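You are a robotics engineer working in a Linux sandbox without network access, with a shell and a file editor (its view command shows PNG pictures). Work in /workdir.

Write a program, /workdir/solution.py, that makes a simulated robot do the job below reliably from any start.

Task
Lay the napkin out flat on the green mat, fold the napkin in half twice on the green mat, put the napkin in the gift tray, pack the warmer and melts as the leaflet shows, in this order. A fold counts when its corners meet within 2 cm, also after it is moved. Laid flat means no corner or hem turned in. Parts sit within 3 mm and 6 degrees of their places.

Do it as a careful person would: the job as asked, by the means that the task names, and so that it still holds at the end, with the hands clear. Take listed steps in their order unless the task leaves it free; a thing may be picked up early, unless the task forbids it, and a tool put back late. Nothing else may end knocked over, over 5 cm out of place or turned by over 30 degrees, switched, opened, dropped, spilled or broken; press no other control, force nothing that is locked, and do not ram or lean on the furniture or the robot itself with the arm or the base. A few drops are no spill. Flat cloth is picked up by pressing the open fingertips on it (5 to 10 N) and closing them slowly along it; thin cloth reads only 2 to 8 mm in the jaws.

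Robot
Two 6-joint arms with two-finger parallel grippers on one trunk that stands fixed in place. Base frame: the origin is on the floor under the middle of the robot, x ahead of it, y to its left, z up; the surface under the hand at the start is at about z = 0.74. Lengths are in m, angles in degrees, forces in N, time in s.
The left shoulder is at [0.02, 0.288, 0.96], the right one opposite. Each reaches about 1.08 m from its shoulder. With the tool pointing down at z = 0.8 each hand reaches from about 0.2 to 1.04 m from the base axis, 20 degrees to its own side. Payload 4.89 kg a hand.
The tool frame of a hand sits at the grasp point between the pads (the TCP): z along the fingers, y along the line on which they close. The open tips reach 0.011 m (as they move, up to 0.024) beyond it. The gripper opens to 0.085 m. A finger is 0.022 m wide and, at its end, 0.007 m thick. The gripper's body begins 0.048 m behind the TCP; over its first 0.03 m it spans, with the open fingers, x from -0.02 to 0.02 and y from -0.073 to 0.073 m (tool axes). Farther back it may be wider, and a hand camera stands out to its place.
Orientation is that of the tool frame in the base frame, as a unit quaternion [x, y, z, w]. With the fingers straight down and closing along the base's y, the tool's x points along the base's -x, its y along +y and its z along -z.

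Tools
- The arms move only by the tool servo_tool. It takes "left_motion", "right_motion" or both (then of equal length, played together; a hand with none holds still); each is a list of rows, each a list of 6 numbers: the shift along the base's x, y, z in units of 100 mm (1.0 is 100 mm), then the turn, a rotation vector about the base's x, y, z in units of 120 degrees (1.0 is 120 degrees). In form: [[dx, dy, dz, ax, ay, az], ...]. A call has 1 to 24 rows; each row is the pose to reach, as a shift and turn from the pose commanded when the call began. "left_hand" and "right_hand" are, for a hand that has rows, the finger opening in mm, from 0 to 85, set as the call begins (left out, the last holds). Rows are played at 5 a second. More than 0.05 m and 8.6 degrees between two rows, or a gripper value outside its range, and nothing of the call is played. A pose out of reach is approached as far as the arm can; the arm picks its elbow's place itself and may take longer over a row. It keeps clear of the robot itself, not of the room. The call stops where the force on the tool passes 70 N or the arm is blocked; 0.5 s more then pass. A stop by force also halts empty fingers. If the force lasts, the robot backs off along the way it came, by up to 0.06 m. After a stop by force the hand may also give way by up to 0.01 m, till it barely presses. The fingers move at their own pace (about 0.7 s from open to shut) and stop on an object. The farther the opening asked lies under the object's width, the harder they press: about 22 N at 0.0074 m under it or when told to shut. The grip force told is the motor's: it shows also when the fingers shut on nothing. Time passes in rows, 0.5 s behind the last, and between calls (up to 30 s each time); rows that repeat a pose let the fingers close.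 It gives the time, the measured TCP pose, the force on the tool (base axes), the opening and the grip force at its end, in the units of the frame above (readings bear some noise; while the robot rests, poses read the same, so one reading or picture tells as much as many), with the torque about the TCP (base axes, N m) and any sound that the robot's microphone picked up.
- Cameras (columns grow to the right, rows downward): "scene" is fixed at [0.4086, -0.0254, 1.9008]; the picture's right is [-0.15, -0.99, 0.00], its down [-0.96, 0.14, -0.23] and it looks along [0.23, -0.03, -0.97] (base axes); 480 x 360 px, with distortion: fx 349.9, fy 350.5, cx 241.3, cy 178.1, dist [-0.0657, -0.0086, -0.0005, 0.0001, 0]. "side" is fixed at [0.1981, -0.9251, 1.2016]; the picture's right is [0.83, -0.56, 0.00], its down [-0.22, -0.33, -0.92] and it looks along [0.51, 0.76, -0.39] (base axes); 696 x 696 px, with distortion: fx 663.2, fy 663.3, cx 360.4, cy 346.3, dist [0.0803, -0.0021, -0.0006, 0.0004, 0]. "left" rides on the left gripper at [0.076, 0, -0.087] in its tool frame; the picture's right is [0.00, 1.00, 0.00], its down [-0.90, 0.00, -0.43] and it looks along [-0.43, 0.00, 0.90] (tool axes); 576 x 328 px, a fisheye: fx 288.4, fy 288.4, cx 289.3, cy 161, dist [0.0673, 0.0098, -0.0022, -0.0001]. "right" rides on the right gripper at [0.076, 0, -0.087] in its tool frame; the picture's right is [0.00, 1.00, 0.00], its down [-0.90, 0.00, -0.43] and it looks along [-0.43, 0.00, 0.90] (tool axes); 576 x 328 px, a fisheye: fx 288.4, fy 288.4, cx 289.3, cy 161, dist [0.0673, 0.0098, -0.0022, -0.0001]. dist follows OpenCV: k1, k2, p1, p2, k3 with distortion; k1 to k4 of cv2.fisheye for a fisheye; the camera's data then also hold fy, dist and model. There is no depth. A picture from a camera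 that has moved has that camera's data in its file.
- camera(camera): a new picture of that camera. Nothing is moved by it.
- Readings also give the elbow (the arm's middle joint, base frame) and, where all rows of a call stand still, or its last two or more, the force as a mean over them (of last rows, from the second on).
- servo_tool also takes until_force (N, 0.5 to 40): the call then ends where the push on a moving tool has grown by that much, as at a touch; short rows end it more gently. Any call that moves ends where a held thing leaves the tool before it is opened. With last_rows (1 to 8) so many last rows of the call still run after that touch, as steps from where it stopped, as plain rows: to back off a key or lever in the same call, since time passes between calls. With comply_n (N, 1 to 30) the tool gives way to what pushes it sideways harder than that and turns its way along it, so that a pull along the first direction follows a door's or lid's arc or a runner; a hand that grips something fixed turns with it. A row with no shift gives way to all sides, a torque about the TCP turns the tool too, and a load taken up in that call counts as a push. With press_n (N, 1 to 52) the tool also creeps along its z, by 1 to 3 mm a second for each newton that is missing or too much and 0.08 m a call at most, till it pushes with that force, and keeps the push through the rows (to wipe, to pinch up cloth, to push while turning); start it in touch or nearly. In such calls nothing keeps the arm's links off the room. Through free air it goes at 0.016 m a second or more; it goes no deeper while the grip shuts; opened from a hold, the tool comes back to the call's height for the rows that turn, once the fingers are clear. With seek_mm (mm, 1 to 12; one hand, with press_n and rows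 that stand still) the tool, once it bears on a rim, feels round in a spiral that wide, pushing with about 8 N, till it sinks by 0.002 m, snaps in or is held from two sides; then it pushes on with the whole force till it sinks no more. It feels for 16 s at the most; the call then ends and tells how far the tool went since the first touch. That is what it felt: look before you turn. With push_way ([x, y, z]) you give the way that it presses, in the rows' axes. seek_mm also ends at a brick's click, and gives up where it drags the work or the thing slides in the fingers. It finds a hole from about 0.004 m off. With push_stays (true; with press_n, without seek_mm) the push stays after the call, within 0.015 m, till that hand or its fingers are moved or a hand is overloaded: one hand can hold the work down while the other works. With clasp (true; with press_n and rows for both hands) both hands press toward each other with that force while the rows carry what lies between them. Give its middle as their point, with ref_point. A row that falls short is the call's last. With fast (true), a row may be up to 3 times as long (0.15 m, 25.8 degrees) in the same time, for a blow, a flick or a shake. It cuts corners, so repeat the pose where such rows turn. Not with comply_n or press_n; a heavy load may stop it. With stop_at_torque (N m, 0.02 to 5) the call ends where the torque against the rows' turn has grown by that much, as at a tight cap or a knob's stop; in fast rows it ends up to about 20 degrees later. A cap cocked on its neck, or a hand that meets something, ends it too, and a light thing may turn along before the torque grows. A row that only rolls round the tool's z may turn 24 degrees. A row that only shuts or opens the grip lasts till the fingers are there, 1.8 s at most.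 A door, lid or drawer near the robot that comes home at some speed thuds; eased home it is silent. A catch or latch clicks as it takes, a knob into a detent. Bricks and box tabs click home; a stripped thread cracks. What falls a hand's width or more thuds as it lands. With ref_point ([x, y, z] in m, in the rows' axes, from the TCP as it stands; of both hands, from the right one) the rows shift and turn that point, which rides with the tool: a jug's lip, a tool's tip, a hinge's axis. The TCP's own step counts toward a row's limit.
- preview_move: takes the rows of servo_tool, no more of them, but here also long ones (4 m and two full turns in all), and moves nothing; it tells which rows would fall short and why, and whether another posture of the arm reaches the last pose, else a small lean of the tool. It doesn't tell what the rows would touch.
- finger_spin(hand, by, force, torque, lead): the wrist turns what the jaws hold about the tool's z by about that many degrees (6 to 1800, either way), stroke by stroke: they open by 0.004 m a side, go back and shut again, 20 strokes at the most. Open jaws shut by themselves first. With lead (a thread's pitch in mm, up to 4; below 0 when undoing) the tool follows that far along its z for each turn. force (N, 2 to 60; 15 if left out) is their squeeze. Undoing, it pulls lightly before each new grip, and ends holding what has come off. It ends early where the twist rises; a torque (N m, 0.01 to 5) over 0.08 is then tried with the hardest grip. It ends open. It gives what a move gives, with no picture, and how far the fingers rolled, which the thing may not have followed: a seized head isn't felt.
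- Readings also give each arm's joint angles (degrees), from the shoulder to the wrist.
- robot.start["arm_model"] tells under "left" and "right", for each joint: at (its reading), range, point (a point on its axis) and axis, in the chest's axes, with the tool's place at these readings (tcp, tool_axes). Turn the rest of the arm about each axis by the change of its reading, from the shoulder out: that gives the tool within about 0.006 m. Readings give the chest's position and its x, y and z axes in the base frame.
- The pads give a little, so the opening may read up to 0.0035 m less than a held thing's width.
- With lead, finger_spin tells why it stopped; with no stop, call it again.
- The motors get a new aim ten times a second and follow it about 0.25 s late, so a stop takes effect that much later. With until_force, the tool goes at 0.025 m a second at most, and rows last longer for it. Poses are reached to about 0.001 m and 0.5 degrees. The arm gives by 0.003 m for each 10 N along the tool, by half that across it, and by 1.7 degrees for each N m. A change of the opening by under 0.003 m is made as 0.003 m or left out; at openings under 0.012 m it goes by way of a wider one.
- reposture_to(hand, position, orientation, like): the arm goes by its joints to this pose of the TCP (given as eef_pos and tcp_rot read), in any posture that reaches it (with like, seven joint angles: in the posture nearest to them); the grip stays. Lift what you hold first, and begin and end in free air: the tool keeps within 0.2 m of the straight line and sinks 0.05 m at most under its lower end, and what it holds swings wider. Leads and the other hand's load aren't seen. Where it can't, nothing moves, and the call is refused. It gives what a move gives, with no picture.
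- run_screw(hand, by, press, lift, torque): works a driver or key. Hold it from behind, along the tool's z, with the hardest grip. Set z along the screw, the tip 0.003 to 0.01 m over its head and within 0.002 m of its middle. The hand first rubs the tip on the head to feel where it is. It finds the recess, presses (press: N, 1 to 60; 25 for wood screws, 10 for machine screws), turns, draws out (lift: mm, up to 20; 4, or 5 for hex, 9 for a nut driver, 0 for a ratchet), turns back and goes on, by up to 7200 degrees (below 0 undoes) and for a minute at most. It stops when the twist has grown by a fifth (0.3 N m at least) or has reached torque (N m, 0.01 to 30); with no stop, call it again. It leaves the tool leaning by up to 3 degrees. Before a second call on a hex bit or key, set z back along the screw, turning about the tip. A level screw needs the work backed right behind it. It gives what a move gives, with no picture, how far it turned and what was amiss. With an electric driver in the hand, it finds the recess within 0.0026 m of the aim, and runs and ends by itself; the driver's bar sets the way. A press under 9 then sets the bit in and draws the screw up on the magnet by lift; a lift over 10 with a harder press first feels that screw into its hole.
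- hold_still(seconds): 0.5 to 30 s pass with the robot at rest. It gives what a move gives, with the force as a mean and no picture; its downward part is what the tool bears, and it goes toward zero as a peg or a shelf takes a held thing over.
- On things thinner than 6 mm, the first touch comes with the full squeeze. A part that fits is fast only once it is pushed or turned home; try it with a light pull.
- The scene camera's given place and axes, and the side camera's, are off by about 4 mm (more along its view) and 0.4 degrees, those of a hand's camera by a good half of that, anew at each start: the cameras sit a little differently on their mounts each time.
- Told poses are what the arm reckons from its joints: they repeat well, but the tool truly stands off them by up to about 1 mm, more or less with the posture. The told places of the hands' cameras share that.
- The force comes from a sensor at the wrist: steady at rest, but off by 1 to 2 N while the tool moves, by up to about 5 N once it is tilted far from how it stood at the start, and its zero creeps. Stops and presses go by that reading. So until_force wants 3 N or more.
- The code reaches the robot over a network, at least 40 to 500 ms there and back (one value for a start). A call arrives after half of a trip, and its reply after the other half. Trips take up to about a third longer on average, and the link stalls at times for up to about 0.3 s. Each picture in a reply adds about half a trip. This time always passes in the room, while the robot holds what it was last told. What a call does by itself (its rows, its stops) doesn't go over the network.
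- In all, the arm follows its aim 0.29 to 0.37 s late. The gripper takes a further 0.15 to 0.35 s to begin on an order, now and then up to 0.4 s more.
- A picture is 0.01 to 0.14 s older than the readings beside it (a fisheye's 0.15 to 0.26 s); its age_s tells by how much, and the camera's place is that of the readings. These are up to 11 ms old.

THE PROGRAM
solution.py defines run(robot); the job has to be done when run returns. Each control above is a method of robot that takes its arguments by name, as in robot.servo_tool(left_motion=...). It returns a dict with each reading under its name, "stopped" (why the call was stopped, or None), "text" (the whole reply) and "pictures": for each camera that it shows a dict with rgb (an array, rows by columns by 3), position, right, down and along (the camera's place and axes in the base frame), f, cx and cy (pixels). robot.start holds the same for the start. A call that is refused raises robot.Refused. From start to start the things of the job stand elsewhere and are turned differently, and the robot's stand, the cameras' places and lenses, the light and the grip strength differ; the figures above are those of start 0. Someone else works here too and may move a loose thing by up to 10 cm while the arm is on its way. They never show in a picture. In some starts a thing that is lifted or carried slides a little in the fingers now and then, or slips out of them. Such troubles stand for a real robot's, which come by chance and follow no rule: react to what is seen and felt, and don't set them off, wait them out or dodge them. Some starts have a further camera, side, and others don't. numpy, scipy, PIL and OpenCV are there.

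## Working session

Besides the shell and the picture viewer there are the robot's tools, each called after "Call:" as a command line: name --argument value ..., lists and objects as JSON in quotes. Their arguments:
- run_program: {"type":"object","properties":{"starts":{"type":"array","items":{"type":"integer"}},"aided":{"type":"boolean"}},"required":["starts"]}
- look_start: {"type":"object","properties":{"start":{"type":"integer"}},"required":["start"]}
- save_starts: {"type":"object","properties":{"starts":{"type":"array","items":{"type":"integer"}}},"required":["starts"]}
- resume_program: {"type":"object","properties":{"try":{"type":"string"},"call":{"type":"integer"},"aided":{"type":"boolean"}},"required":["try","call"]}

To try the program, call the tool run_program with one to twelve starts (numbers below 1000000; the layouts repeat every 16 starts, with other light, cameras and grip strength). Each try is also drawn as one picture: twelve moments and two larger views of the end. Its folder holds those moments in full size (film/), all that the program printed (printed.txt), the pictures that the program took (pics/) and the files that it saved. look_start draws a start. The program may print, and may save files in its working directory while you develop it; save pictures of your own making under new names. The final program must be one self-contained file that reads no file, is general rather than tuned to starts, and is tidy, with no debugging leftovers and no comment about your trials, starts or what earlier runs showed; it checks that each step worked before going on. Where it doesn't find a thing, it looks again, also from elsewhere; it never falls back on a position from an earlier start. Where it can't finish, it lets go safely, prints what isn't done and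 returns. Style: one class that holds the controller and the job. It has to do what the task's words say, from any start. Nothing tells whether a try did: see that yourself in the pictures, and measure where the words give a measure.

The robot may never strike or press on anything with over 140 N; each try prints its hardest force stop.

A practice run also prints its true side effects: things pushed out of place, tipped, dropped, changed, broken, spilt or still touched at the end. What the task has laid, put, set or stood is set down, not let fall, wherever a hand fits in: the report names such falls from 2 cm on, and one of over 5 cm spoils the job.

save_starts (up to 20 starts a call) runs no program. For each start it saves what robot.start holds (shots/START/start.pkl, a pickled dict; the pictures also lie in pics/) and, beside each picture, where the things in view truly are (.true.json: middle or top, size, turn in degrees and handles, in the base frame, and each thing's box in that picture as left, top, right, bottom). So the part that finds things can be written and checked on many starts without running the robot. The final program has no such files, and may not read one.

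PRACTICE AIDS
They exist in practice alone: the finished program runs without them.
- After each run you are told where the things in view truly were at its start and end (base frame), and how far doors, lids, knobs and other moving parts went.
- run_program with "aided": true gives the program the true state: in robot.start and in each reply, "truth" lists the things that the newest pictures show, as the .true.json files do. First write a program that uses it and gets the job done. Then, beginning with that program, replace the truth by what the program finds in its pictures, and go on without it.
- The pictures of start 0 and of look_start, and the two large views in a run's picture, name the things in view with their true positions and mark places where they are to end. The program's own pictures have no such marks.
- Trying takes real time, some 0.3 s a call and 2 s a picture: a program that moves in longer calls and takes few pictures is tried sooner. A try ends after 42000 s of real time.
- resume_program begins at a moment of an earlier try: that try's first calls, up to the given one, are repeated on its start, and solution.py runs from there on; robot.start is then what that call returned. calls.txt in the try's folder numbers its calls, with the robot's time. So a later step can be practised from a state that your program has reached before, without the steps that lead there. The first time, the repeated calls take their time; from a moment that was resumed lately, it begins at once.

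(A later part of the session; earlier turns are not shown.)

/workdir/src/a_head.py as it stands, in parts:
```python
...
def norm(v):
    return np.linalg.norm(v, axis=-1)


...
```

Call:
run_program --starts '[101,102,103,104,105,106,107,108,109,110,111,112]' --aided true

```text
start 101: the program crashed; ended at 116 s after 66 calls; force stops 0; side effects: gift napkin is still touched; picture: runs/053_start101/film.png
truly, at the start (base frame, m): napkin middle [0.742, 0.257, 0.763], its own corners [[0.656, 0.305, 0.742], [0.71, 0.211, 0.741], [0.683, 0.242, 0.76], [0.885, 0.238, 0.741]], 21% lying open; green mat top [0.798, 0.248, 0.74], turned -90.0 degrees; gift tray top [0.685, -0.107, 0.758], turned -90.0 degrees; beeswax tealight middle [0.638, -0.277, 0.764], turned -90.0 degrees; melt warmer middle [0.804, -0.285, 0.781], turned 76.0 degrees; warmer dish middle [0.87, -0.397, 0.762], turned -110.0 degrees; pink wax melt middle [0.728, -0.265, 0.762], turned -11.0 degrees; green wax melt middle [0.657, -0.376, 0.762], turned -68.0 degrees; orange wax melt middle [0.888, -0.315, 0.762], turned -149.0 degrees; purple wax melt middle [0.716, -0.315, 0.762], turned -23.0 degrees; red wax melt middle [0.624, -0.474, 0.756], turned 122.0 degrees; gift board middle [0.736, -0.222, 0.746], turned -90.0 degrees; gift tray middle [0.732, -0.107, 0.765], turned -90.0 degrees
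truly, at the end (base frame, m): napkin middle [0.84, 0.294, 0.75], its own corners [[0.756, 0.274, 0.744], [1.053, 0.369, 0.758], [0.756, 0.326, 0.741], [0.655, 0.188, 0.745]], 40% lying open; green mat top [0.798, 0.248, 0.74], turned -90.0 degrees; gift tray top [0.685, -0.107, 0.758], turned -90.0 degrees; beeswax tealight middle [0.638, -0.277, 0.764], turned -90.0 degrees; melt warmer middle [0.804, -0.285, 0.781], turned 76.0 degrees; warmer dish middle [0.87, -0.397, 0.762], turned -110.0 degrees; pink wax melt middle [0.728, -0.265, 0.762], turned -11.0 degrees; green wax melt middle [0.657, -0.376, 0.762], turned -68.0 degrees; orange wax melt middle [0.888, -0.315, 0.762], turned -149.0 degrees; purple wax melt middle [0.716, -0.315, 0.762], turned -23.0 degrees; red wax melt middle [0.624, -0.474, 0.756], turned 122.0 degrees; gift tray middle [0.732, -0.107, 0.765], turned -90.0 degrees
Traceback (most recent call last):
  File "solution.py", line 1712, in run
    try: c.work()
         ~~~~~~^^
  File "solution.py", line 1554, in work
    if not step():
           ~~~~^^
  File "solution.py", line 1529, in pack_napkin
    done = self.spread(cloth)
  File "solution.py", line 882, in spread
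    return self.open_up(cloth)
           ~~~~~~~~~~~~^^^^^^^
  File "solution.py", line 804, in open_up
    self.note(f"trail L={length:.3f}{'p' * peel}", cloth, [tip])
                                     ~~~~^~~~~~
TypeError: can't multiply sequence by non-int of type 'numpy.bool'

start 102: the program crashed; ended at 1235 s after 690 calls; force stops 0; side effects: gift napkin is still touched; picture: runs/053_start102/film.png
truly, at the start (base frame, m): napkin middle [0.755, 0.252, 0.764], its own corners [[0.656, 0.276, 0.741], [0.73, 0.193, 0.741], [0.729, 0.228, 0.793], [0.885, 0.302, 0.742]], 22% lying open; green mat top [0.748, 0.298, 0.74], turned -90.0 degrees; gift tray top [0.635, -0.057, 0.758], turned -90.0 degrees; beeswax tealight middle [0.588, -0.227, 0.764], turned -90.0 degrees; melt warmer middle [0.787, -0.236, 0.781], turned 34.0 degrees; warmer dish middle [0.8, -0.36, 0.762], turned -44.0 degrees; pink wax melt middle [0.679, -0.362, 0.762], turned -90.0 degrees; green wax melt middle [0.679, -0.222, 0.762], turned -90.0 degrees; orange wax melt middle [0.605, -0.279, 0.762], turned 71.0 degrees; purple wax melt middle [0.679, -0.292, 0.762], turned -90.0 degrees; red wax melt middle [0.654, -0.439, 0.755], turned 4.0 degrees; gift board middle [0.686, -0.172, 0.746], turned -90.0 degrees; gift tray middle [0.682, -0.057, 0.765], turned -90.0 degrees
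truly, at the end (base frame, m): napkin middle [0.796, 0.348, 0.749], its own corners [[0.7, 0.393, 0.745], [0.982, 0.432, 0.761], [0.715, 0.406, 0.741], [0.613, 0.254, 0.757]], 38% lying open; green mat top [0.748, 0.298, 0.74], turned -90.0 degrees; gift tray top [0.635, -0.057, 0.758], turned -90.0 degrees; beeswax tealight middle [0.589, -0.227, 0.764], turned -90.0 degrees; melt warmer middle [0.787, -0.236, 0.781], turned 34.0 degrees; warmer dish middle [0.8, -0.36, 0.762], turned -44.0 degrees; pink wax melt middle [0.679, -0.362, 0.762], turned -90.0 degrees; green wax melt middle [0.679, -0.222, 0.762], turned -90.0 degrees; orange wax melt middle [0.605, -0.279, 0.762], turned 71.0 degrees; purple wax melt middle [0.679, -0.292, 0.762], turned -90.0 degrees; red wax melt middle [0.654, -0.439, 0.755], turned 4.0 degrees; gift tray middle [0.682, -0.057, 0.765], turned -90.0 degrees
Traceback (most recent call last):
  File "solution.py", line 1712, in run
    try: c.work()
         ~~~~~~^^
  File "solution.py", line 1554, in work
    if not step():
           ~~~~^^
  File "solution.py", line 1529, in pack_napkin
    done = self.spread(cloth)
  File "solution.py", line 882, in spread
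    return self.open_up(cloth)
           ~~~~~~~~~~~~^^^^^^^
  File "solution.py", line 804, in open_up
    self.note(f"trail L={length:.3f}{'p' * peel}", cloth, [tip])
                                     ~~~~^~~~~~
TypeError: can't multiply sequence by non-int of type 'numpy.bool'

start 103: the program crashed; ended at 984 s after 517 calls; force stops 0; side effects: gift napkin is still touched; picture: runs/053_start103/film.png
truly, at the start (base frame, m): napkin middle [0.651, 0.195, 0.762], its own corners [[0.554, 0.209, 0.753], [0.63, 0.126, 0.741], [0.599, 0.166, 0.77], [0.681, 0.287, 0.742]], 19% lying open; green mat top [0.698, 0.148, 0.74], turned -90.0 degrees; gift tray top [0.585, -0.207, 0.758], turned -90.0 degrees; beeswax tealight middle [0.539, -0.363, 0.764], turned -86.0 degrees; melt warmer middle [0.755, -0.407, 0.781], turned -123.0 degrees; warmer dish middle [0.719, -0.497, 0.762], turned -90.0 degrees; pink wax melt middle [0.655, -0.426, 0.762], turned -83.0 degrees; green wax melt middle [0.598, -0.374, 0.762], turned 23.0 degrees; orange wax melt middle [0.559, -0.512, 0.762], turned -90.0 degrees; purple wax melt middle [0.592, -0.44, 0.762], turned -55.0 degrees; red wax melt middle [0.482, -0.431, 0.762], turned 47.0 degrees; gift board middle [0.636, -0.322, 0.746], turned -90.0 degrees; gift tray middle [0.632, -0.207, 0.765], turned -90.0 degrees; gift leaflet middle [0.928, -0.345, 0.873], turned -91.0 degrees; blue t-shirt middle [0.827, -0.697, 0.775], its own corners (two of the hem, then the upper outer ends) [[0.746, -0.692, 0.742], [0.822, -0.674, 0.741], [0.843, -0.795, 0.741], [0.766, -0.624, 0.743]], the middle of its top edge [0.919, -0.75, 0.742], 17% lying open
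truly, at the end (base frame, m): napkin middle [0.746, 0.193, 0.748], its own corners [[0.679, 0.233, 0.741], [0.935, 0.272, 0.775], [0.709, 0.133, 0.743], [0.545, 0.108, 0.741]], 46% lying open; green mat top [0.698, 0.148, 0.74], turned -90.0 degrees; gift tray top [0.585, -0.207, 0.758], turned -90.0 degrees; beeswax tealight middle [0.539, -0.363, 0.764], turned -86.0 degrees; melt warmer middle [0.755, -0.407, 0.781], turned -123.0 degrees; warmer dish middle [0.719, -0.497, 0.762], turned -90.0 degrees; pink wax melt middle [0.655, -0.426, 0.762], turned -83.0 degrees; green wax melt middle [0.598, -0.374, 0.762], turned 23.0 degrees; orange wax melt middle [0.559, -0.512, 0.762], turned -90.0 degrees; purple wax melt middle [0.592, -0.44, 0.762], turned -55.0 degrees; red wax melt middle [0.482, -0.431, 0.762], turned 47.0 degrees; gift tray middle [0.632, -0.207, 0.765], turned -90.0 degrees
Traceback (most recent call last):
  File "solution.py", line 1712, in run
    try: c.work()
         ~~~~~~^^
  File "solution.py", line 1554, in work
    if not step():
           ~~~~^^
  File "solution.py", line 1529, in pack_napkin
    done = self.spread(cloth)
  File "solution.py", line 882, in spread
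    return self.open_up(cloth)
           ~~~~~~~~~~~~^^^^^^^
  File "solution.py", line 804, in open_up
    self.note(f"trail L={length:.3f}{'p' * peel}", cloth, [tip])
                                     ~~~~^~~~~~
TypeError: can't multiply sequence by non-int of type 'numpy.bool'

start 104: the program crashed; ended at 110 s after 57 calls; force stops 0; side effects: gift napkin is still touched; picture: runs/053_start104/film.png
truly, at the start (base frame, m): napkin middle [0.666, 0.095, 0.764], its own corners [[0.575, 0.089, 0.742], [0.624, -0.002, 0.741], [0.619, 0.026, 0.744], [0.714, 0.221, 0.754]], 21% lying open; green mat top [0.648, 0.148, 0.74], turned -90.0 degrees; gift tray top [0.535, -0.207, 0.758], turned -90.0 degrees; beeswax tealight middle [0.489, -0.377, 0.764], turned -90.0 degrees; melt warmer middle [0.691, -0.377, 0.781], turned -73.0 degrees; warmer dish middle [0.72, -0.478, 0.762], turned 21.0 degrees; pink wax melt middle [0.574, -0.464, 0.762], turned 95.0 degrees; green wax melt middle [0.602, -0.396, 0.762], turned -163.0 degrees; orange wax melt middle [0.509, -0.512, 0.762], turned -90.0 degrees; purple wax melt middle [0.521, -0.449, 0.762], turned 180.0 degrees; red wax melt middle [0.423, -0.405, 0.762], turned 90.0 degrees; gift tray middle [0.582, -0.207, 0.765], turned -90.0 degrees; gift board middle [0.586, -0.322, 0.746], turned -90.0 degrees; gift leaflet middle [0.929, -0.261, 0.873], turned -107.0 degrees
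truly, at the end (base frame, m): napkin middle [0.686, 0.186, 0.749], its own corners [[0.608, 0.179, 0.743], [0.877, 0.292, 0.741], [0.643, 0.087, 0.757], [0.501, 0.082, 0.746]], 38% lying open; green mat top [0.648, 0.148, 0.74], turned -90.0 degrees; gift tray top [0.535, -0.207, 0.758], turned -90.0 degrees; beeswax tealight middle [0.489, -0.377, 0.764], turned -90.0 degrees; melt warmer middle [0.691, -0.377, 0.781], turned -73.0 degrees; warmer dish middle [0.72, -0.478, 0.762], turned 21.0 degrees; pink wax melt middle [0.574, -0.464, 0.762], turned 95.0 degrees; green wax melt middle [0.602, -0.396, 0.762], turned -163.0 degrees; orange wax melt middle [0.509, -0.512, 0.762], turned -90.0 degrees; purple wax melt middle [0.521, -0.449, 0.762], turned 180.0 degrees; red wax melt middle [0.423, -0.405, 0.762], turned 90.0 degrees; gift tray middle [0.582, -0.207, 0.765], turned -90.0 degrees
Traceback (most recent call last):
  File "solution.py", line 1712, in run
    try: c.work()
         ~~~~~~^^
  File "solution.py", line 1554, in work
    if not step():
           ~~~~^^
  File "solution.py", line 1529, in pack_napkin
    done = self.spread(cloth)
  File "solution.py", line 882, in spread
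    return self.open_up(cloth)
           ~~~~~~~~~~~~^^^^^^^
  File "solution.py", line 804, in open_up
    self.note(f"trail L={length:.3f}{'p' * peel}", cloth, [tip])
                                     ~~~~^~~~~~
TypeError: can't multiply sequence by non-int of type 'numpy.bool'

start 105: the program crashed; ended at 111 s after 59 calls; force stops 0; side effects: gift napkin is still touched; picture: runs/053_start105/film.png
truly, at the start (base frame, m): napkin middle [0.748, 0.209, 0.764], its own corners [[0.652, 0.206, 0.741], [0.734, 0.134, 0.741], [0.696, 0.156, 0.769], [0.799, 0.336, 0.741]], 19% lying open; green mat top [0.798, 0.248, 0.74], turned -90.0 degrees; gift tray top [0.685, -0.107, 0.758], turned -90.0 degrees; beeswax tealight middle [0.638, -0.277, 0.764], turned -90.0 degrees; melt warmer middle [0.846, -0.275, 0.781], turned -178.0 degrees; warmer dish middle [0.794, -0.404, 0.762], turned 107.0 degrees; pink wax melt middle [0.723, -0.251, 0.762], turned 107.0 degrees; green wax melt middle [0.884, -0.372, 0.762], turned 4.0 degrees; orange wax melt middle [0.764, -0.299, 0.762], turned -89.0 degrees; purple wax melt middle [0.678, -0.355, 0.762], turned -94.0 degrees; red wax melt middle [0.589, -0.447, 0.762], turned 141.0 degrees; gift board middle [0.736, -0.222, 0.746], turned -90.0 degrees; gift tray middle [0.732, -0.107, 0.765], turned -90.0 degrees
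truly, at the end (base frame, m): napkin middle [0.841, 0.294, 0.746], its own corners [[0.74, 0.325, 0.741], [1.059, 0.378, 0.747], [0.774, 0.293, 0.742], [0.663, 0.168, 0.741]], 49% lying open; green mat top [0.798, 0.248, 0.74], turned -90.0 degrees; gift tray top [0.685, -0.107, 0.758], turned -90.0 degrees; beeswax tealight middle [0.638, -0.277, 0.764], turned -90.0 degrees; melt warmer middle [0.846, -0.275, 0.781], turned -178.0 degrees; warmer dish middle [0.794, -0.404, 0.762], turned 107.0 degrees; pink wax melt middle [0.723, -0.251, 0.762], turned 107.0 degrees; green wax melt middle [0.884, -0.372, 0.762], turned 4.0 degrees; orange wax melt middle [0.764, -0.299, 0.762], turned -89.0 degrees; purple wax melt middle [0.678, -0.355, 0.762], turned -94.0 degrees; red wax melt middle [0.589, -0.447, 0.762], turned 141.0 degrees; green lid middle [0.933, 0.308, 0.437], turned -90.0 degrees; purple lid middle [0.933, 0.223, 0.437], turned -90.0 degrees; gift tray middle [0.732, -0.107, 0.765], turned -90.0 degrees; pink lid middle [0.933, 0.138, 0.437], turned -90.0 degrees
Traceback (most recent call last):
  File "solution.py", line 1712, in run
    try: c.work()
         ~~~~~~^^
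  File "solution.py", line 1554, in work
    if not step():
           ~~~~^^
  File "solution.py", line 1529, in pack_napkin
    done = self.spread(cloth)
  File "solution.py", line 882, in spread
    return self.open_up(cloth)
           ~~~~~~~~~~~~^^^^^^^
  File "solution.py", line 804, in open_up
    self.note(f"trail L={length:.3f}{'p' * peel}", cloth, [tip])
                                     ~~~~^~~~~~
TypeError: can't multiply sequence by non-int of type 'numpy.bool'

start 106: the program crashed; ended at 841 s after 443 calls; force stops 0; side effects: gift napkin is still touched; picture: runs/053_start106/film.png
truly, at the start (base frame, m): napkin middle [0.718, 0.178, 0.764], its own corners [[0.618, 0.176, 0.749], [0.705, 0.099, 0.741], [0.67, 0.14, 0.78], [0.78, 0.305, 0.749]], 20% lying open; green mat top [0.748, 0.148, 0.74], turned -90.0 degrees; gift tray top [0.635, -0.207, 0.758], turned -90.0 degrees; beeswax tealight middle [0.623, -0.403, 0.764], turned -13.0 degrees; melt warmer middle [0.813, -0.376, 0.781], turned -101.0 degrees; warmer dish middle [0.769, -0.497, 0.762], turned -90.0 degrees; pink wax melt middle [0.693, -0.463, 0.762], turned 23.0 degrees; green wax melt middle [0.709, -0.41, 0.762], turned 2.0 degrees; orange wax melt middle [0.609, -0.512, 0.762], turned -90.0 degrees; purple wax melt middle [0.838, -0.478, 0.762], turned 45.0 degrees; red wax melt middle [0.539, -0.519, 0.762], turned 88.0 degrees; gift board middle [0.686, -0.322, 0.746], turned -90.0 degrees; gift tray middle [0.682, -0.207, 0.765], turned -90.0 degrees
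truly, at the end (base frame, m): napkin middle [0.78, 0.2, 0.749], its own corners [[0.712, 0.178, 0.741], [0.994, 0.274, 0.772], [0.707, 0.187, 0.741], [0.64, 0.035, 0.741]], 41% lying open; green mat top [0.748, 0.148, 0.74], turned -90.0 degrees; gift tray top [0.635, -0.207, 0.758], turned -90.0 degrees; beeswax tealight middle [0.623, -0.403, 0.764], turned -13.0 degrees; melt warmer middle [0.813, -0.376, 0.781], turned -101.0 degrees; warmer dish middle [0.769, -0.497, 0.762], turned -90.0 degrees; pink wax melt middle [0.693, -0.463, 0.762], turned 23.0 degrees; green wax melt middle [0.709, -0.41, 0.762], turned 2.0 degrees; orange wax melt middle [0.609, -0.512, 0.762], turned -90.0 degrees; purple wax melt middle [0.838, -0.478, 0.762], turned 45.0 degrees; red wax melt middle [0.539, -0.519, 0.762], turned 88.0 degrees; gift tray middle [0.682, -0.207, 0.765], turned -90.0 degrees
Traceback (most recent call last):
  File "solution.py", line 1712, in run
    try: c.work()
         ~~~~~~^^
  File "solution.py", line 1554, in work
    if not step():
           ~~~~^^
  File "solution.py", line 1529, in pack_napkin
    done = self.spread(cloth)
  File "solution.py", line 882, in spread
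    return self.open_up(cloth)
           ~~~~~~~~~~~~^^^^^^^
  File "solution.py", line 804, in open_up
    self.note(f"trail L={length:.3f}{'p' * peel}", cloth, [tip])
                                     ~~~~^~~~~~
TypeError: can't multiply sequence by non-int of type 'numpy.bool'

start 107: the program ran to its end; ended at 1631 s after 853 calls; force stops 0; side effects: gift napkin is still touched; picture: runs/053_start107/film.png
truly, at the start (base frame, m): napkin middle [0.716, 0.135, 0.76], its own corners [[0.609, 0.141, 0.744], [0.667, 0.072, 0.741], [0.692, 0.065, 0.757], [0.815, 0.228, 0.757]], 25% lying open; green mat top [0.748, 0.148, 0.74], turned -90.0 degrees; gift tray top [0.635, -0.207, 0.758], turned -90.0 degrees; beeswax tealight middle [0.635, -0.355, 0.764], turned -84.0 degrees; melt warmer middle [0.769, -0.397, 0.781], turned -90.0 degrees; warmer dish middle [0.75, -0.494, 0.762], turned 36.0 degrees; pink wax melt middle [0.679, -0.512, 0.762], turned -90.0 degrees; green wax melt middle [0.834, -0.436, 0.762], turned -124.0 degrees; orange wax melt middle [0.598, -0.448, 0.762], turned -60.0 degrees; purple wax melt middle [0.676, -0.42, 0.762], turned 25.0 degrees; red wax melt middle [0.53, -0.396, 0.762], turned -110.0 degrees; gift board middle [0.686, -0.322, 0.746], turned -90.0 degrees; gift tray middle [0.682, -0.207, 0.765], turned -90.0 degrees
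truly, at the end (base frame, m): napkin middle [0.69, 0.108, 1.162], its own corners [[0.639, 0.112, 1.248], [0.772, 0.109, 1.044], [0.752, 0.098, 1.042], [0.622, 0.111, 1.135]], 10% lying open; green mat top [0.748, 0.148, 0.74], turned -90.0 degrees; gift tray top [0.635, -0.207, 0.758], turned -90.0 degrees; beeswax tealight middle [0.635, -0.355, 0.764], turned -84.0 degrees; melt warmer middle [0.769, -0.397, 0.781], turned -90.0 degrees; warmer dish middle [0.75, -0.494, 0.762], turned 36.0 degrees; pink wax melt middle [0.679, -0.512, 0.762], turned -90.0 degrees; green wax melt middle [0.834, -0.436, 0.762], turned -124.0 degrees; orange wax melt middle [0.598, -0.448, 0.762], turned -60.0 degrees; purple wax melt middle [0.676, -0.42, 0.762], turned 25.0 degrees; red wax melt middle [0.53, -0.396, 0.762], turned -110.0 degrees; gift board middle [0.686, -0.322, 0.746], turned -90.0 degrees; gift tray middle [0.682, -0.207, 0.765], turned -90.0 degrees
cap

start 108: the program crashed; ended at 1567 s after 898 calls; force stops 0; side effects: gift napkin is still touched; picture: runs/053_start108/film.png
truly, at the start (base frame, m): napkin middle [0.615, 0.292, 0.763], its own corners [[0.543, 0.35, 0.743], [0.581, 0.238, 0.741], [0.591, 0.274, 0.801], [0.759, 0.303, 0.741]], 23% lying open; green mat top [0.598, 0.248, 0.74], turned -90.0 degrees; gift tray top [0.485, -0.107, 0.758], turned -90.0 degrees; beeswax tealight middle [0.69, -0.369, 0.764], turned 170.0 degrees; melt warmer middle [0.619, -0.297, 0.781], turned -90.0 degrees; warmer dish middle [0.619, -0.397, 0.762], turned -90.0 degrees; pink wax melt middle [0.468, -0.327, 0.762], turned 128.0 degrees; green wax melt middle [0.448, -0.381, 0.762], turned -81.0 degrees; orange wax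 melt middle [0.531, -0.4, 0.762], turned -59.0 degrees; purple wax melt middle [0.523, -0.324, 0.762], turned 85.0 degrees; red wax melt middle [0.398, -0.4, 0.762], turned -180.0 degrees; gift board middle [0.536, -0.222, 0.746], turned -90.0 degrees; gift tray middle [0.532, -0.107, 0.765], turned -90.0 degrees; gift leaflet middle [0.88, -0.136, 0.873], turned -99.0 degrees
truly, at the end (base frame, m): napkin middle [0.633, 0.287, 0.747], its own corners [[0.554, 0.272, 0.743], [0.429, 0.23, 0.75], [0.54, 0.277, 0.741], [0.845, 0.36, 0.756]], 43% lying open; green mat top [0.598, 0.248, 0.74], turned -90.0 degrees; gift tray top [0.485, -0.107, 0.758], turned -90.0 degrees; beeswax tealight middle [0.69, -0.369, 0.764], turned 170.0 degrees; melt warmer middle [0.619, -0.297, 0.781], turned -90.0 degrees; warmer dish middle [0.619, -0.397, 0.762], turned -90.0 degrees; pink wax melt middle [0.468, -0.327, 0.762], turned 128.0 degrees; green wax melt middle [0.448, -0.381, 0.762], turned -81.0 degrees; orange wax melt middle [0.531, -0.4, 0.762], turned -59.0 degrees; purple wax melt middle [0.523, -0.324, 0.762], turned 85.0 degrees; red wax melt middle [0.398, -0.4, 0.762], turned -180.0 degrees; gift tray middle [0.532, -0.107, 0.765], turned -90.0 degrees
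Traceback (most recent call last):
  File "solution.py", line 1712, in run
    try: c.work()
         ~~~~~~^^
  File "solution.py", line 1554, in work
    if not step():
           ~~~~^^
  File "solution.py", line 1529, in pack_napkin
    done = self.spread(cloth)
  File "solution.py", line 882, in spread
    return self.open_up(cloth)
           ~~~~~~~~~~~~^^^^^^^
  File "solution.py", line 804, in open_up
    self.note(f"trail L={length:.3f}{'p' * peel}", cloth, [tip])
                                     ~~~~^~~~~~
TypeError: can't multiply sequence by non-int of type 'numpy.bool'

start 109: the program crashed; ended at 321 s after 185 calls; force stops 0; side effects: gift napkin is still touched; picture: runs/053_start109/film.png
truly, at the start (base frame, m): napkin middle [0.688, 0.273, 0.763], its own corners [[0.604, 0.328, 0.741], [0.645, 0.228, 0.741], [0.636, 0.258, 0.799], [0.771, 0.376, 0.746]], 20% lying open; green mat top [0.648, 0.248, 0.74], turned -90.0 degrees; gift tray top [0.535, -0.107, 0.758], turned -90.0 degrees; beeswax tealight middle [0.489, -0.277, 0.764], turned -90.0 degrees; melt warmer middle [0.703, -0.271, 0.781], turned -6.0 degrees; warmer dish middle [0.703, -0.367, 0.762], turned -3.0 degrees; pink wax melt middle [0.567, -0.411, 0.762], turned -168.0 degrees; green wax melt middle [0.577, -0.257, 0.762], turned 31.0 degrees; orange wax melt middle [0.529, -0.353, 0.762], turned 114.0 degrees; purple wax melt middle [0.589, -0.332, 0.762], turned -40.0 degrees; red wax melt middle [0.43, -0.429, 0.762], turned -139.0 degrees; gift board middle [0.586, -0.222, 0.746], turned -90.0 degrees; gift leaflet middle [0.916, -0.214, 0.873], turned -89.0 degrees; gift tray middle [0.582, -0.107, 0.765], turned -90.0 degrees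; blue t-shirt middle [0.777, -0.597, 0.775], its own corners (two of the hem, then the upper outer ends) [[0.697, -0.592, 0.742], [0.772, -0.574, 0.741], [0.794, -0.695, 0.741], [0.716, -0.524, 0.743]], the middle of its top edge [0.869, -0.649, 0.742], 17% lying open
truly, at the end (base frame, m): napkin middle [0.685, 0.292, 0.749], its own corners [[0.633, 0.236, 0.744], [0.896, 0.377, 0.771], [0.619, 0.248, 0.742], [0.49, 0.191, 0.741]], 45% lying open; green mat top [0.648, 0.248, 0.74], turned -90.0 degrees; gift tray top [0.535, -0.107, 0.758], turned -90.0 degrees; beeswax tealight middle [0.489, -0.277, 0.764], turned -90.0 degrees; melt warmer middle [0.703, -0.271, 0.781], turned -6.0 degrees; warmer dish middle [0.703, -0.367, 0.762], turned -3.0 degrees; pink wax melt middle [0.567, -0.411, 0.762], turned -168.0 degrees; green wax melt middle [0.577, -0.257, 0.762], turned 31.0 degrees; orange wax melt middle [0.529, -0.353, 0.762], turned 114.0 degrees; purple wax melt middle [0.589, -0.332, 0.762], turned -40.0 degrees; red wax melt middle [0.43, -0.429, 0.762], turned -139.0 degrees; gift tray middle [0.582, -0.107, 0.765], turned -90.0 degrees
Traceback (most recent call last):
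  File "solution.py", line 1712, in run
    try: c.work()
         ~~~~~~^^
  File "solution.py", line 1554, in work
    if not step():
           ~~~~^^
  File "solution.py", line 1527, in pack_napkin
    done = self.open_up(cloth, folded=True)
  File "solution.py", line 804, in open_up
    self.note(f"trail L={length:.3f}{'p' * peel}", cloth, [tip])
                                     ~~~~^~~~~~
TypeError: can't multiply sequence by non-int of type 'numpy.bool'

start 110: the program crashed; ended at 484 s after 273 calls; force stops 0; side effects: gift napkin is still touched; picture: runs/053_start110/film.png
truly, at the start (base frame, m): napkin middle [0.635, 0.229, 0.765], its own corners [[0.542, 0.234, 0.741], [0.607, 0.173, 0.741], [0.592, 0.174, 0.741], [0.672, 0.349, 0.753]], 17% lying open; green mat top [0.698, 0.248, 0.74], turned -90.0 degrees; gift tray top [0.585, -0.107, 0.758], turned -90.0 degrees; beeswax tealight middle [0.538, -0.277, 0.764], turned -90.0 degrees; melt warmer middle [0.708, -0.28, 0.781], turned 44.0 degrees; warmer dish middle [0.719, -0.397, 0.762], turned -90.0 degrees; pink wax melt middle [0.629, -0.412, 0.762], turned -90.0 degrees; green wax melt middle [0.61, -0.288, 0.762], turned 123.0 degrees; orange wax melt middle [0.559, -0.412, 0.762], turned -90.0 degrees; purple wax melt middle [0.629, -0.342, 0.762], turned -90.0 degrees; red wax melt middle [0.492, -0.46, 0.762], turned 130.0 degrees; gift tray middle [0.632, -0.107, 0.765], turned -90.0 degrees; gift board middle [0.636, -0.222, 0.746], turned -90.0 degrees
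truly, at the end (base frame, m): napkin middle [0.729, 0.302, 0.748], its own corners [[0.658, 0.288, 0.744], [0.945, 0.385, 0.762], [0.628, 0.406, 0.744], [0.592, 0.134, 0.748]], 44% lying open; green mat top [0.698, 0.248, 0.74], turned -90.0 degrees; gift tray top [0.585, -0.107, 0.758], turned -90.0 degrees; beeswax tealight middle [0.539, -0.277, 0.764], turned -90.0 degrees; melt warmer middle [0.708, -0.28, 0.781], turned 44.0 degrees; warmer dish middle [0.719, -0.397, 0.762], turned -90.0 degrees; pink wax melt middle [0.629, -0.412, 0.762], turned -90.0 degrees; green wax melt middle [0.61, -0.288, 0.762], turned 123.0 degrees; orange wax melt middle [0.559, -0.412, 0.762], turned -90.0 degrees; purple wax melt middle [0.629, -0.342, 0.762], turned -90.0 degrees; red wax melt middle [0.492, -0.46, 0.762], turned 130.0 degrees; gift tray middle [0.632, -0.107, 0.765], turned -90.0 degrees
Traceback (most recent call last):
  File "solution.py", line 1712, in run
    try: c.work()
         ~~~~~~^^
  File "solution.py", line 1554, in work
    if not step():
           ~~~~^^
  File "solution.py", line 1529, in pack_napkin
    done = self.spread(cloth)
  File "solution.py", line 882, in spread
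    return self.open_up(cloth)
           ~~~~~~~~~~~~^^^^^^^
  File "solution.py", line 804, in open_up
    self.note(f"trail L={length:.3f}{'p' * peel}", cloth, [tip])
                                     ~~~~^~~~~~
TypeError: can't multiply sequence by non-int of type 'numpy.bool'

start 111: the program ran to its end; ended at 1635 s after 814 calls; force stops 0; side effects: gift napkin is still touched; picture: runs/053_start111/film.png
truly, at the start (base frame, m): napkin middle [0.735, 0.15, 0.761], its own corners [[0.647, 0.212, 0.747], [0.703, 0.104, 0.741], [0.697, 0.116, 0.783], [0.866, 0.132, 0.741]], 22% lying open; green mat top [0.798, 0.148, 0.74], turned -90.0 degrees; gift tray top [0.685, -0.207, 0.758], turned -90.0 degrees; beeswax tealight middle [0.638, -0.377, 0.764], turned -90.0 degrees; melt warmer middle [0.834, -0.372, 0.781], turned 168.0 degrees; warmer dish middle [0.864, -0.462, 0.762], turned -171.0 degrees; pink wax melt middle [0.709, -0.499, 0.762], turned -124.0 degrees; green wax melt middle [0.689, -0.368, 0.762], turned 110.0 degrees; orange wax melt middle [0.669, -0.428, 0.762], turned -171.0 degrees; purple wax melt middle [0.8, -0.509, 0.762], turned -5.0 degrees; red wax melt middle [0.613, -0.497, 0.762], turned -94.0 degrees; gift tray middle [0.732, -0.207, 0.765], turned -90.0 degrees; gift board middle [0.736, -0.322, 0.746], turned -90.0 degrees
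truly, at the end (base frame, m): napkin middle [0.772, 0.12, 0.743], its own corners [[0.602, 0.196, 0.744], [0.623, 0.182, 0.752], [0.945, 0.202, 0.744], [0.938, 0.188, 0.741]], 49% lying open; green mat top [0.798, 0.148, 0.74], turned -90.0 degrees; gift tray top [0.685, -0.207, 0.758], turned -90.0 degrees; beeswax tealight middle [0.639, -0.377, 0.764], turned -90.0 degrees; melt warmer middle [0.834, -0.372, 0.781], turned 168.0 degrees; warmer dish middle [0.864, -0.462, 0.762], turned -171.0 degrees; pink wax melt middle [0.709, -0.499, 0.762], turned -124.0 degrees; green wax melt middle [0.689, -0.368, 0.762], turned 110.0 degrees; orange wax melt middle [0.669, -0.428, 0.762], turned -171.0 degrees; purple wax melt middle [0.8, -0.509, 0.762], turned -5.0 degrees; red wax melt middle [0.613, -0.497, 0.762], turned -94.0 degrees; gift tray middle [0.732, -0.207, 0.765], turned -90.0 degrees; gift leaflet middle [1.111, -0.244, 0.873], turned -105.0 degrees; gift board middle [0.736, -0.322, 0.746], turned -90.0 degrees
cap

start 112: the program crashed; ended at 128 s after 60 calls; force stops 0; side effects: gift napkin is still touched; picture: runs/053_start112/film.png
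truly, at the start (base frame, m): napkin middle [0.656, 0.025, 0.761], its own corners [[0.571, 0.098, 0.744], [0.616, -0.027, 0.741], [0.626, 0.017, 0.798], [0.782, -0.001, 0.741]], 22% lying open; green mat top [0.698, 0.098, 0.74], turned -90.0 degrees; gift tray top [0.585, -0.257, 0.758], turned -90.0 degrees; beeswax tealight middle [0.576, -0.491, 0.764], turned 82.0 degrees; melt warmer middle [0.647, -0.421, 0.781], turned 71.0 degrees; warmer dish middle [0.765, -0.538, 0.762], turned 105.0 degrees; pink wax melt middle [0.69, -0.522, 0.762], turned -168.0 degrees; green wax melt middle [0.548, -0.424, 0.762], turned -122.0 degrees; orange wax melt middle [0.72, -0.461, 0.762], turned 161.0 degrees; purple wax melt middle [0.635, -0.543, 0.762], turned 88.0 degrees; red wax melt middle [0.494, -0.531, 0.762], turned -80.0 degrees; gift board middle [0.636, -0.372, 0.746], turned -90.0 degrees; gift tray middle [0.632, -0.257, 0.765], turned -90.0 degrees; gift leaflet middle [0.969, -0.305, 0.873], turned -92.0 degrees
truly, at the end (base frame, m): napkin middle [0.722, 0.136, 0.745], its own corners [[0.951, 0.226, 0.758], [0.657, 0.133, 0.751], [0.529, 0.012, 0.741], [0.658, 0.117, 0.741]], 38% lying open; green mat top [0.698, 0.098, 0.74], turned -90.0 degrees; gift tray top [0.585, -0.257, 0.758], turned -90.0 degrees; beeswax tealight middle [0.576, -0.491, 0.764], turned 82.0 degrees; melt warmer middle [0.647, -0.421, 0.781], turned 71.0 degrees; warmer dish middle [0.765, -0.538, 0.762], turned 105.0 degrees; pink wax melt middle [0.69, -0.522, 0.762], turned -168.0 degrees; green wax melt middle [0.548, -0.424, 0.762], turned -122.0 degrees; orange wax melt middle [0.72, -0.461, 0.762], turned 161.0 degrees; purple wax melt middle [0.635, -0.543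, 0.762], turned 88.0 degrees; red wax melt middle [0.494, -0.531, 0.762], turned -80.0 degrees; gift tray middle [0.632, -0.257, 0.765], turned -90.0 degrees
Traceback (most recent call last):
  File "solution.py", line 1712, in run
    try: c.work()
         ~~~~~~^^
  File "solution.py", line 1554, in work
    if not step():
           ~~~~^^
  File "solution.py", line 1529, in pack_napkin
    done = self.spread(cloth)
  File "solution.py", line 882, in spread
    return self.open_up(cloth)
           ~~~~~~~~~~~~^^^^^^^
  File "solution.py", line 804, in open_up
    self.note(f"trail L={length:.3f}{'p' * peel}", cloth, [tip])
                                     ~~~~^~~~~~
TypeError: can't multiply sequence by non-int of type 'numpy.bool'
```

```bash
cd /workdir && sed -i "s/{'p' \* peel}/{'p' * int(peel)}/" src/d_cloth.py; cat > seq.sh <<'P'
for d in runs/$1_*; do echo -n "${d: -3}: "; grep  "\] N\|hem \|GATE [mt]" $d/log.txt | grep -o "trail L=[0-9.p]*\|corner d=[0-9.]*\|SEEN [0-9N]\|abandon\|hem [0-9]\|fetched\|GATE [mt][a-z]* [0-9.inf]*" | sed 's/trail L=0//; s/corner d=0/D/; s/SEEN /S/; s/hem /h/; s/abandon/X/; s/GATE mat /M/; s/GATE tray /T/; s/fetched/F/' | tr '\n' ' '; tail -1 $d/log.txt | cut -d']' -f1; done
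P
bash seq.sh 053; for d in runs/053_*; do awk -F'[][ ]' '{t=$2+0; c=substr($3,2)+0; if (c>=k*200+100) {printf "%d:%d ",c,t; k++}} END {print ""}' $d/log.txt; done; grep -h "STOP" runs/053_*/log.txt | grep -v "changed by" | cut -c1-260
```

```text
101: SN .386 [275s c115.8
102: SN .342 .434 D.294 SN h1 X SN .421 D.271 SN h2 S0 S1 M0.56 S2 T0.55 F SN .411 D.273 SN h1 S0 S1 M0.83 S2 T2.0 F SN .332 .426 D.260 S0 S1 M1.16 S2 T1.17 F SN .380 [4351s c1235.0
103: SN .412 D.267 SN h1 S0 S1 M0.67 S2 T1.74 F SN .350 .413 D.295 X SN .406 D.261 SN h1 S0 S1 M0.56 S2 T1.68 F SN .396 [3463s c983.8
104: SN .384 [217s c109.6
105: SN .371 [271s c111.1
106: SN .405 D.297 SN h1 S0 S1 M0.45 S2 T1.22 F SN .369 .425 D.293 SN h1 S0 S1 M0.61 S2 T1.83 F SN .390 [2776s c840.2
107: SN .360 .407 D.285 SN h1 X SN .445 D.298 S0 SN .296p .331p .321p .315p .333p .339p .327p X SN .410 D.249 SN h1 S0 S1 M0.28 S2 T1.06 F SN .436 D.287 SN h1 S0 S1 M0.31 S2 T1.39 F SN .428 D.294 SN h1 X SN .422 D.256 SN h1 S0 S1 M3.42 SN .225p [6006s c1630.7
108: SN .339 .417 D.283 SN h1 S0 S1 M0.41 S2 T0.66 F SN .402 D.237 SN h1 X SN .414 D.264 SN h1 SN h2 SN h2 SN h3 SN .424 D.296 SN h1 SN h1 S0 S1 M0.39 S2 T1.22 F SN .423 D.285 S0 S1 M0.83 S2 T1.62 F SN .285 .281 .263p .319p .356p .371p [5787s c1566.5
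109: SN .410 D.284 SN h1 S0 S1 M2.17 SN .411p [989s c320.9
110: SN .405 D.293 SN h1 S0 S1 M0.67 S2 T1.06 F SN .393 X SN .371 [1551s c483.3
111: SN .347 .446 D.296 SN h1 X SN .440 D.290 SN h1 SN h1 SN h1 S0 S1 M0.33 S2 T1.28 F SN .437 D.280 SN h1 SN h1 SN h1 SN h3 X SN .402 D.284 S0 S1 M1.7 S2 T1.5 F SN .365 .439 D.257 SN .429 D.285 SN h1 S0 [6003s c1634.9
112: SN .382 [312s c127.4
102:214 
100:238 302:1009 504:1660 701:2366 900:3109 1102:3928 
101:218 301:912 502:1597 703:2396 901:3147 
102:192 
100:221 
102:221 301:882 504:1602 702:2295 
100:214 301:987 501:1642 700:2358 900:3093 1100:3980 1303:4765 1501:5538 
102:233 300:922 502:1700 700:2467 901:3286 1100:4013 1303:4848 1501:5570 
101:271 304:923 
101:287 300:1045 
101:198 300:907 500:1573 701:2223 901:3117 1100:3887 1300:4610 1504:5450 
101:200 
[593s c197.3]    servo_tool {'left_motion': 15, 'right_motion': 15} STOP stopped in row 9 (right hand): the held thing left the tool; the commanded pose is now the measured one |l [0.7884, 0.2959, 0.9669][-4.0, 0.0, -0.0] F[-0.3, 0.4, -0.2] w0.002 g12.2 |r [0.
[1713s c528.4]    servo_tool {'left_motion': 1, 'right_motion': 1} STOP stopped in row 1 (right hand): the held thing left the tool; the commanded pose is now the measured one |l [0.6657, 0.2921, 1.1026][135.0, 0.0, 0.0] F[-0.5, -0.6, 0.7] w0.0029 g6.8 |r [0.6
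[677s c214.2]    servo_tool {'left_motion': 14, 'right_motion': 14} STOP stopped in row 12 (left hand): the held thing left the tool; the commanded pose is now the measured one |l [0.7433, 0.2361, 1.0482][28.0, -0.0, -0.0] F[-0.1, -1.1, -0.3] w0.0 g0.1 |r [0.6
[2655s c793.7]    servo_tool {'press_n': 5, 'left_motion': 1, 'left_hand': 0.0, 'right_motion': 1, 'right_hand': 0.0} STOP stopped in row 1 (left hand): the held thing left the tool; the commanded pose is now the measured one |l [0.5862, 0.1628, 0.7648][-93.0,
[4994s c1368.6]    servo_tool {'left_motion': 15, 'right_motion': 15} STOP stopped in row 15 (right hand): the held thing left the tool; the commanded pose is now the measured one |l [0.719, 0.2828, 1.0962][44.0, -0.0, -0.0] F[-0.5, -1.4, -2.5] w0.002 g7.0 |r 
[1645s c483.6]    servo_tool {'left_motion': 15, 'right_motion': 15} STOP stopped in row 7 (right hand): the held thing left the tool; the commanded pose is now the measured one |l [0.6339, 0.2077, 0.9302][-19.0, 0.0, -0.0] F[0.7, 0.9, -0.8] w0.0024 g6.5 |r [0
[1354s c416.4]    servo_tool {'left_motion': 14} STOP stopped in row 5 (left hand): the held thing left the tool; the commanded pose is now the measured one |l [0.5467, 0.2003, 1.2308][-112.0, -0.0, -0.0] F[0.4, -0.8, -0.2] w0.0 g0.0
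[605s c216.4]    servo_tool {'left_motion': 15, 'right_motion': 15} STOP stopped in row 11 (right hand): the held thing left the tool; the commanded pose is now the measured one |l [0.811, 0.1899, 1.0129][12.0, 2.0, -2.0] F[-0.5, -0.4, -0.6] w0.0025 g4.6 |r [0
```

```bash
cd /workdir && cat > ga.py <<'P'
import sys,re,glob,ast,numpy as np
from itertools import combinations as cb
def sp(C): return max(np.linalg.norm(a-b) for a,b in cb(C,2)), max(np.linalg.norm((a-b)[:2]) for a,b in cb(C,2))
def f1(C):
    e=lambda i,j: np.linalg.norm(C[i]-C[j]); return min(max(e(0,1),e(2,3)),max(e(0,3),e(1,2)))
for r in sys.argv[1:]:
  for d in sorted(glob.glob(f'runs/{r}_*')):
    prev=None; st=[]; g=''
    for l in open(d+'/log.txt'):
        if 'GATE flat' in l: g=l.split('GATE ')[1].strip()
        if 'GATE mat' in l or 'GATE tray' in l:
            print(d[-3:],f'  c{c:.0f}',l.split('GATE ')[1].strip().ljust(10),'true %2.0f/%2.0f'%sp(C),' '.join(st),''.join('(%d,%d,%d)'%tuple(x) for x in C),g.split()[-1] if 'mat' in l else ''); st=[]
        m=re.match(r'\[\d+s c([\d.]+)\] N(\d+) (.*?) ?(area [\d.]+)? ?TRUE open (\S+) top (\S+) (\[\[.*\]\])',l)
        if not m: continue
        t=m.group(3); C=np.array(ast.literal_eval(m.group(7))); c=float(m.group(1))
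        if t.startswith('stagger'): q=t.split(); st.append(f'[N{m.group(2)} s{q[2]} c{q[4]} l{q[6]}]')
        if t.startswith('tail'): print(d[-3:],'     ',t)
        if t.startswith('SEEN'):
            if prev=='0': print(d[-3:],f'c{c:.0f} F1 {t[5]} gate',g.split()[3],'true %.0f'%f1(C),t[6:].replace('one',''))
            if prev=='1' and t[5]=='N' and float(g.split()[-1])>=1.5: print(d[-3:],f'  c{c:.0f} F2 rejected',g,'true %2.0f/%2.0f'%sp(C))
            prev=t[5]
P
python3 ga.py 053
```

```text
102 c366 F1 1 gate 0.71 true 12  0.2 0.4 0.2 0.4 [162 332 161 332] 0.008
102   c419 mat 0.56   true 10/ 9 [N30 s10 c0 l175] (188,12,5)(189,11,5)(188,16,6)(185,7,3) 0.60
102       tail 0.128 end -0.047
102   c481 tray 0.55  true 19/18 [N39 s43 c19 l178] [N40 s28 c0 l177] [N42 s7 c0 l177] (-180,-282,24)(-189,-294,29)(-184,-278,23)(-178,-280,22) 
102 c680 F1 1 gate 0.41 true 31  0.2 0.2 0.2 0.2 [164 339 166 330] 0.004
102   c732 mat 0.83   true 23/22 [N64 s15 c0 l176] (181,16,1)(160,8,6)(170,14,4)(169,21,5) 0.64
102       tail 0.128 end -0.047
102   c795 tray 2.0   true 32/32 [N73 s37 c0 l183] [N74 s36 c0 l174] [N76 s36 c0 l173] (-183,-280,22)(-175,-308,22)(-189,-279,22)(-191,-284,23) 
102 c1005 F1 1 gate 0.94 true 34  0.3 0.1 0.6 0.4 [162 342 155 339] 0.009
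102   c1054 mat 1.16   true 35/35 [N98 s21 c0 l181] (174,23,6)(142,9,6)(156,21,4)(149,26,4) 0.83
102       tail 0.128 end -0.047
102   c1118 tray 1.17  true 36/36 [N107 s22 c0 l168] [N108 s21 c0 l171] [N110 s21 c0 l169] (-184,-280,26)(-173,-314,24)(-186,-289,22)(-191,-303,21) 
103 c240 F1 1 gate 0.62 true 7  0.3 0.3 0.2 0.4 [167 341 167 338] 0.007
103   c293 mat 0.67   true 20/12 [N21 s12 c0 l173] (154,44,1)(152,51,1)(151,44,17)(142,46,17) 0.73
103       tail 0.120 end -0.040
103   c362 tray 1.74  true 32/30 [N30 s35 c0 l193] [N31 s43 c13 l185] [N33 s31 c25 l179] (-198,-280,19)(-205,-293,23)(-198,-300,36)(-201,-310,31) 
103 c734 F1 1 gate 0.68 true 15  0.5 0.1 0.2 0.3 [166 339 162 330] 0.008
103   c789 mat 0.56   true 17/12 [N62 s10 c0 l172] (138,44,8)(143,43,12)(140,35,13)(133,45,1) 0.41
103       tail 0.135 end -0.047
103   c857 tray 1.68  true 24/20 [N71 s23 c0 l214] [N72 s30 c0 l176] [N74 s30 c0 l173] (-183,-279,30)(-180,-277,31)(-186,-296,35)(-183,-278,20) 
106 c232 F1 1 gate 0.52 true 11  0.1 0.1 0.2 0.3 [168 339 167 329] 0.006
106   c294 mat 0.45   true  9/ 7 [N21 s8 c0 l173] (163,41,5)(161,48,6)(162,44,7)(161,41,12) 0.56
106       tail 0.130 end -0.047
106   c363 tray 1.22  true 16/16 [N30 s41 c93 l180] [N31 s22 c0 l176] [N33 s22 c0 l175] (-189,-284,22)(-192,-287,23)(-184,-286,24)(-188,-300,25) 
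106 c606 F1 1 gate 0.86 true 13  0.6 0.3 0.2 0.3 [159 338 165 330] 0.009
106   c666 mat 0.61   true 18/17 [N57 s11 c0 l177] (167,46,3)(167,49,4)(176,51,1)(181,40,11) 0.91
106       tail 0.122 end -0.042
106   c734 tray 1.83  true 13/13 [N66 s36 c0 l186] [N67 s34 c0 l177] [N69 s33 c0 l181] (-191,-304,21)(-191,-303,22)(-192,-294,19)(-187,-292,24) 
107 c362 F1 N gate 1.47 true 20  0.8 0.9 0.4 0.6 [149 336 157 333] 0.011
107 c783 F1 1 gate 0.81 true 18  0.5 0.3 0.5 0.2 [156 338 159 341] 0.008
107   c832 mat 0.28   true 17/10 [N54 s5 c0 l172] (149,31,16)(149,34,1)(158,36,3)(156,33,4) 0.53
107       tail 0.121 end -0.041
107   c894 tray 1.06  true 23/21 [N63 s26 c0 l172] [N64 s21 c0 l173] [N66 s19 c0 l172] (-195,-300,32)(-195,-282,19)(-197,-279,22)(-191,-281,22) 
107 c1104 F1 1 gate 1.22 true 21  0.8 0.3 0.2 0.2 [152 341 166 344] 0.010
107   c1154 mat 0.31   true 13/13 [N88 s5 c0 l173] (150,45,9)(144,39,1)(151,44,4)(140,38,4) 0.53
107       tail 0.123 end -0.043
107   c1216 tray 1.39  true 17/17 [N97 s23 c0 l177] [N98 s14 c0 l175] [N100 s25 c0 l177] (-194,-295,30)(-189,-284,19)(-192,-285,23)(-185,-300,21) 
107 c1532 F1 1 gate 1.80 true 53  0.9 0.1 0.3 0.2 [182 340 161 332] 0.020
107   c1580 mat 3.42   true 125/125 [N129 s0 c444 l195] (51,-33,5)(153,34,5)(155,37,1)(126,34,1) 1.34
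108 c248 F1 1 gate 0.61 true 6  0.6 0.3 0.2 0.1 [164 342 170 336] 0.004
108   c293 mat 0.41   true 15/ 9 [N23 s6 c0 l175] (154,21,1)(157,21,13)(154,20,14)(148,20,1) 0.49
108       tail 0.128 end -0.047
108   c350 tray 0.66  true 13/ 7 [N32 s5 c0 l186] [N33 s15 c0 l177] [N35 s5 c0 l179] (-191,-284,23)(-191,-288,31)(-192,-291,32)(-192,-287,20) 
108 c943 F1 1 gate 0.88 true 14  0.8 0.2 0.3 0.4 [156 341 167 342] 0.010
108   c990 mat 0.39   true 18/11 [N79 s7 c0 l173] (148,25,16)(153,22,2)(154,33,2)(146,30,16) 0.41
108       tail 0.132 end -0.047
108   c1048 tray 1.22  true 24/23 [N88 s28 c0 l185] [N89 s23 c0 l179] [N91 s22 c0 l178] (-184,-299,36)(-175,-278,29)(-183,-280,25)(-180,-292,38) 
108 c1197 F1 1 gate 0.78 true 24  0.2 0.1 0.3 0.3 [164 339 159 341] 0.009
108   c1242 mat 0.83   true 29/29 [N111 s15 c0 l181] (145,21,1)(138,22,8)(164,10,7)(151,13,16) 0.61
108       tail 0.131 end -0.047
108   c1300 tray 1.62  true 24/17 [N120 s30 c0 l178] [N121 s29 c0 l175] [N123 s29 c0 l174] (-185,-276,19)(-188,-291,25)(-180,-277,31)(-182,-293,35) 
109 c217 F1 1 gate 0.55 true 13  0.2 0.1 0.3 0.4 [165 342 168 339] 0.006
109   c261 mat 2.17   true 47/41 [N21 s39 c46 l174] (193,8,1)(197,12,4)(197,7,5)(156,13,27) 0.50
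110 c220 F1 1 gate 0.41 true 19  0.1 0.1 0.3 0.2 [170 341 165 338] 0.005
110   c268 mat 0.67   true  8/ 7 [N21 s12 c0 l172] (189,7,1)(189,13,5)(191,9,7)(184,9,7) 0.46
110       tail 0.115 end -0.035
110   c326 tray 1.06  true 17/16 [N30 s22 c0 l176] [N31 s19 c0 l177] [N33 s19 c0 l175] (-206,-288,19)(-206,-287,25)(-197,-283,26)(-193,-297,25) 
111 c541 F1 1 gate 0.40 true 26  0.3 0.4 0.3 0.1 [162 338 165 333] 0.004
111   c602 mat 0.33   true 28/27 [N34 s6 c0 l172] (152,49,1)(133,30,0)(150,42,14)(152,47,11) 0.48
111       tail 0.131 end -0.047
111   c673 tray 1.28  true 21/15 [N43 s26 c0 l179] [N44 s23 c0 l175] [N46 s23 c0 l173] (-199,-285,22)(-195,-284,18)(-195,-299,33)(-194,-287,30) 
111 c1128 F1 1 gate 0.86 true 33  0.8 0.2 0.1 0.3 [164 333 162 332] 0.009
111   c1186 mat 1.7    true 30/24 [N80 s31 c0 l170] (197,34,3)(179,18,1)(186,34,23)(200,29,19) 0.80
111       tail 0.143 end -0.047
111   c1257 tray 1.5   true 27/21 [N89 s34 c0 l177] [N90 s27 c0 l173] [N92 s27 c0 l173] (-192,-277,23)(-190,-279,19)(-190,-298,38)(-185,-282,37) 
```

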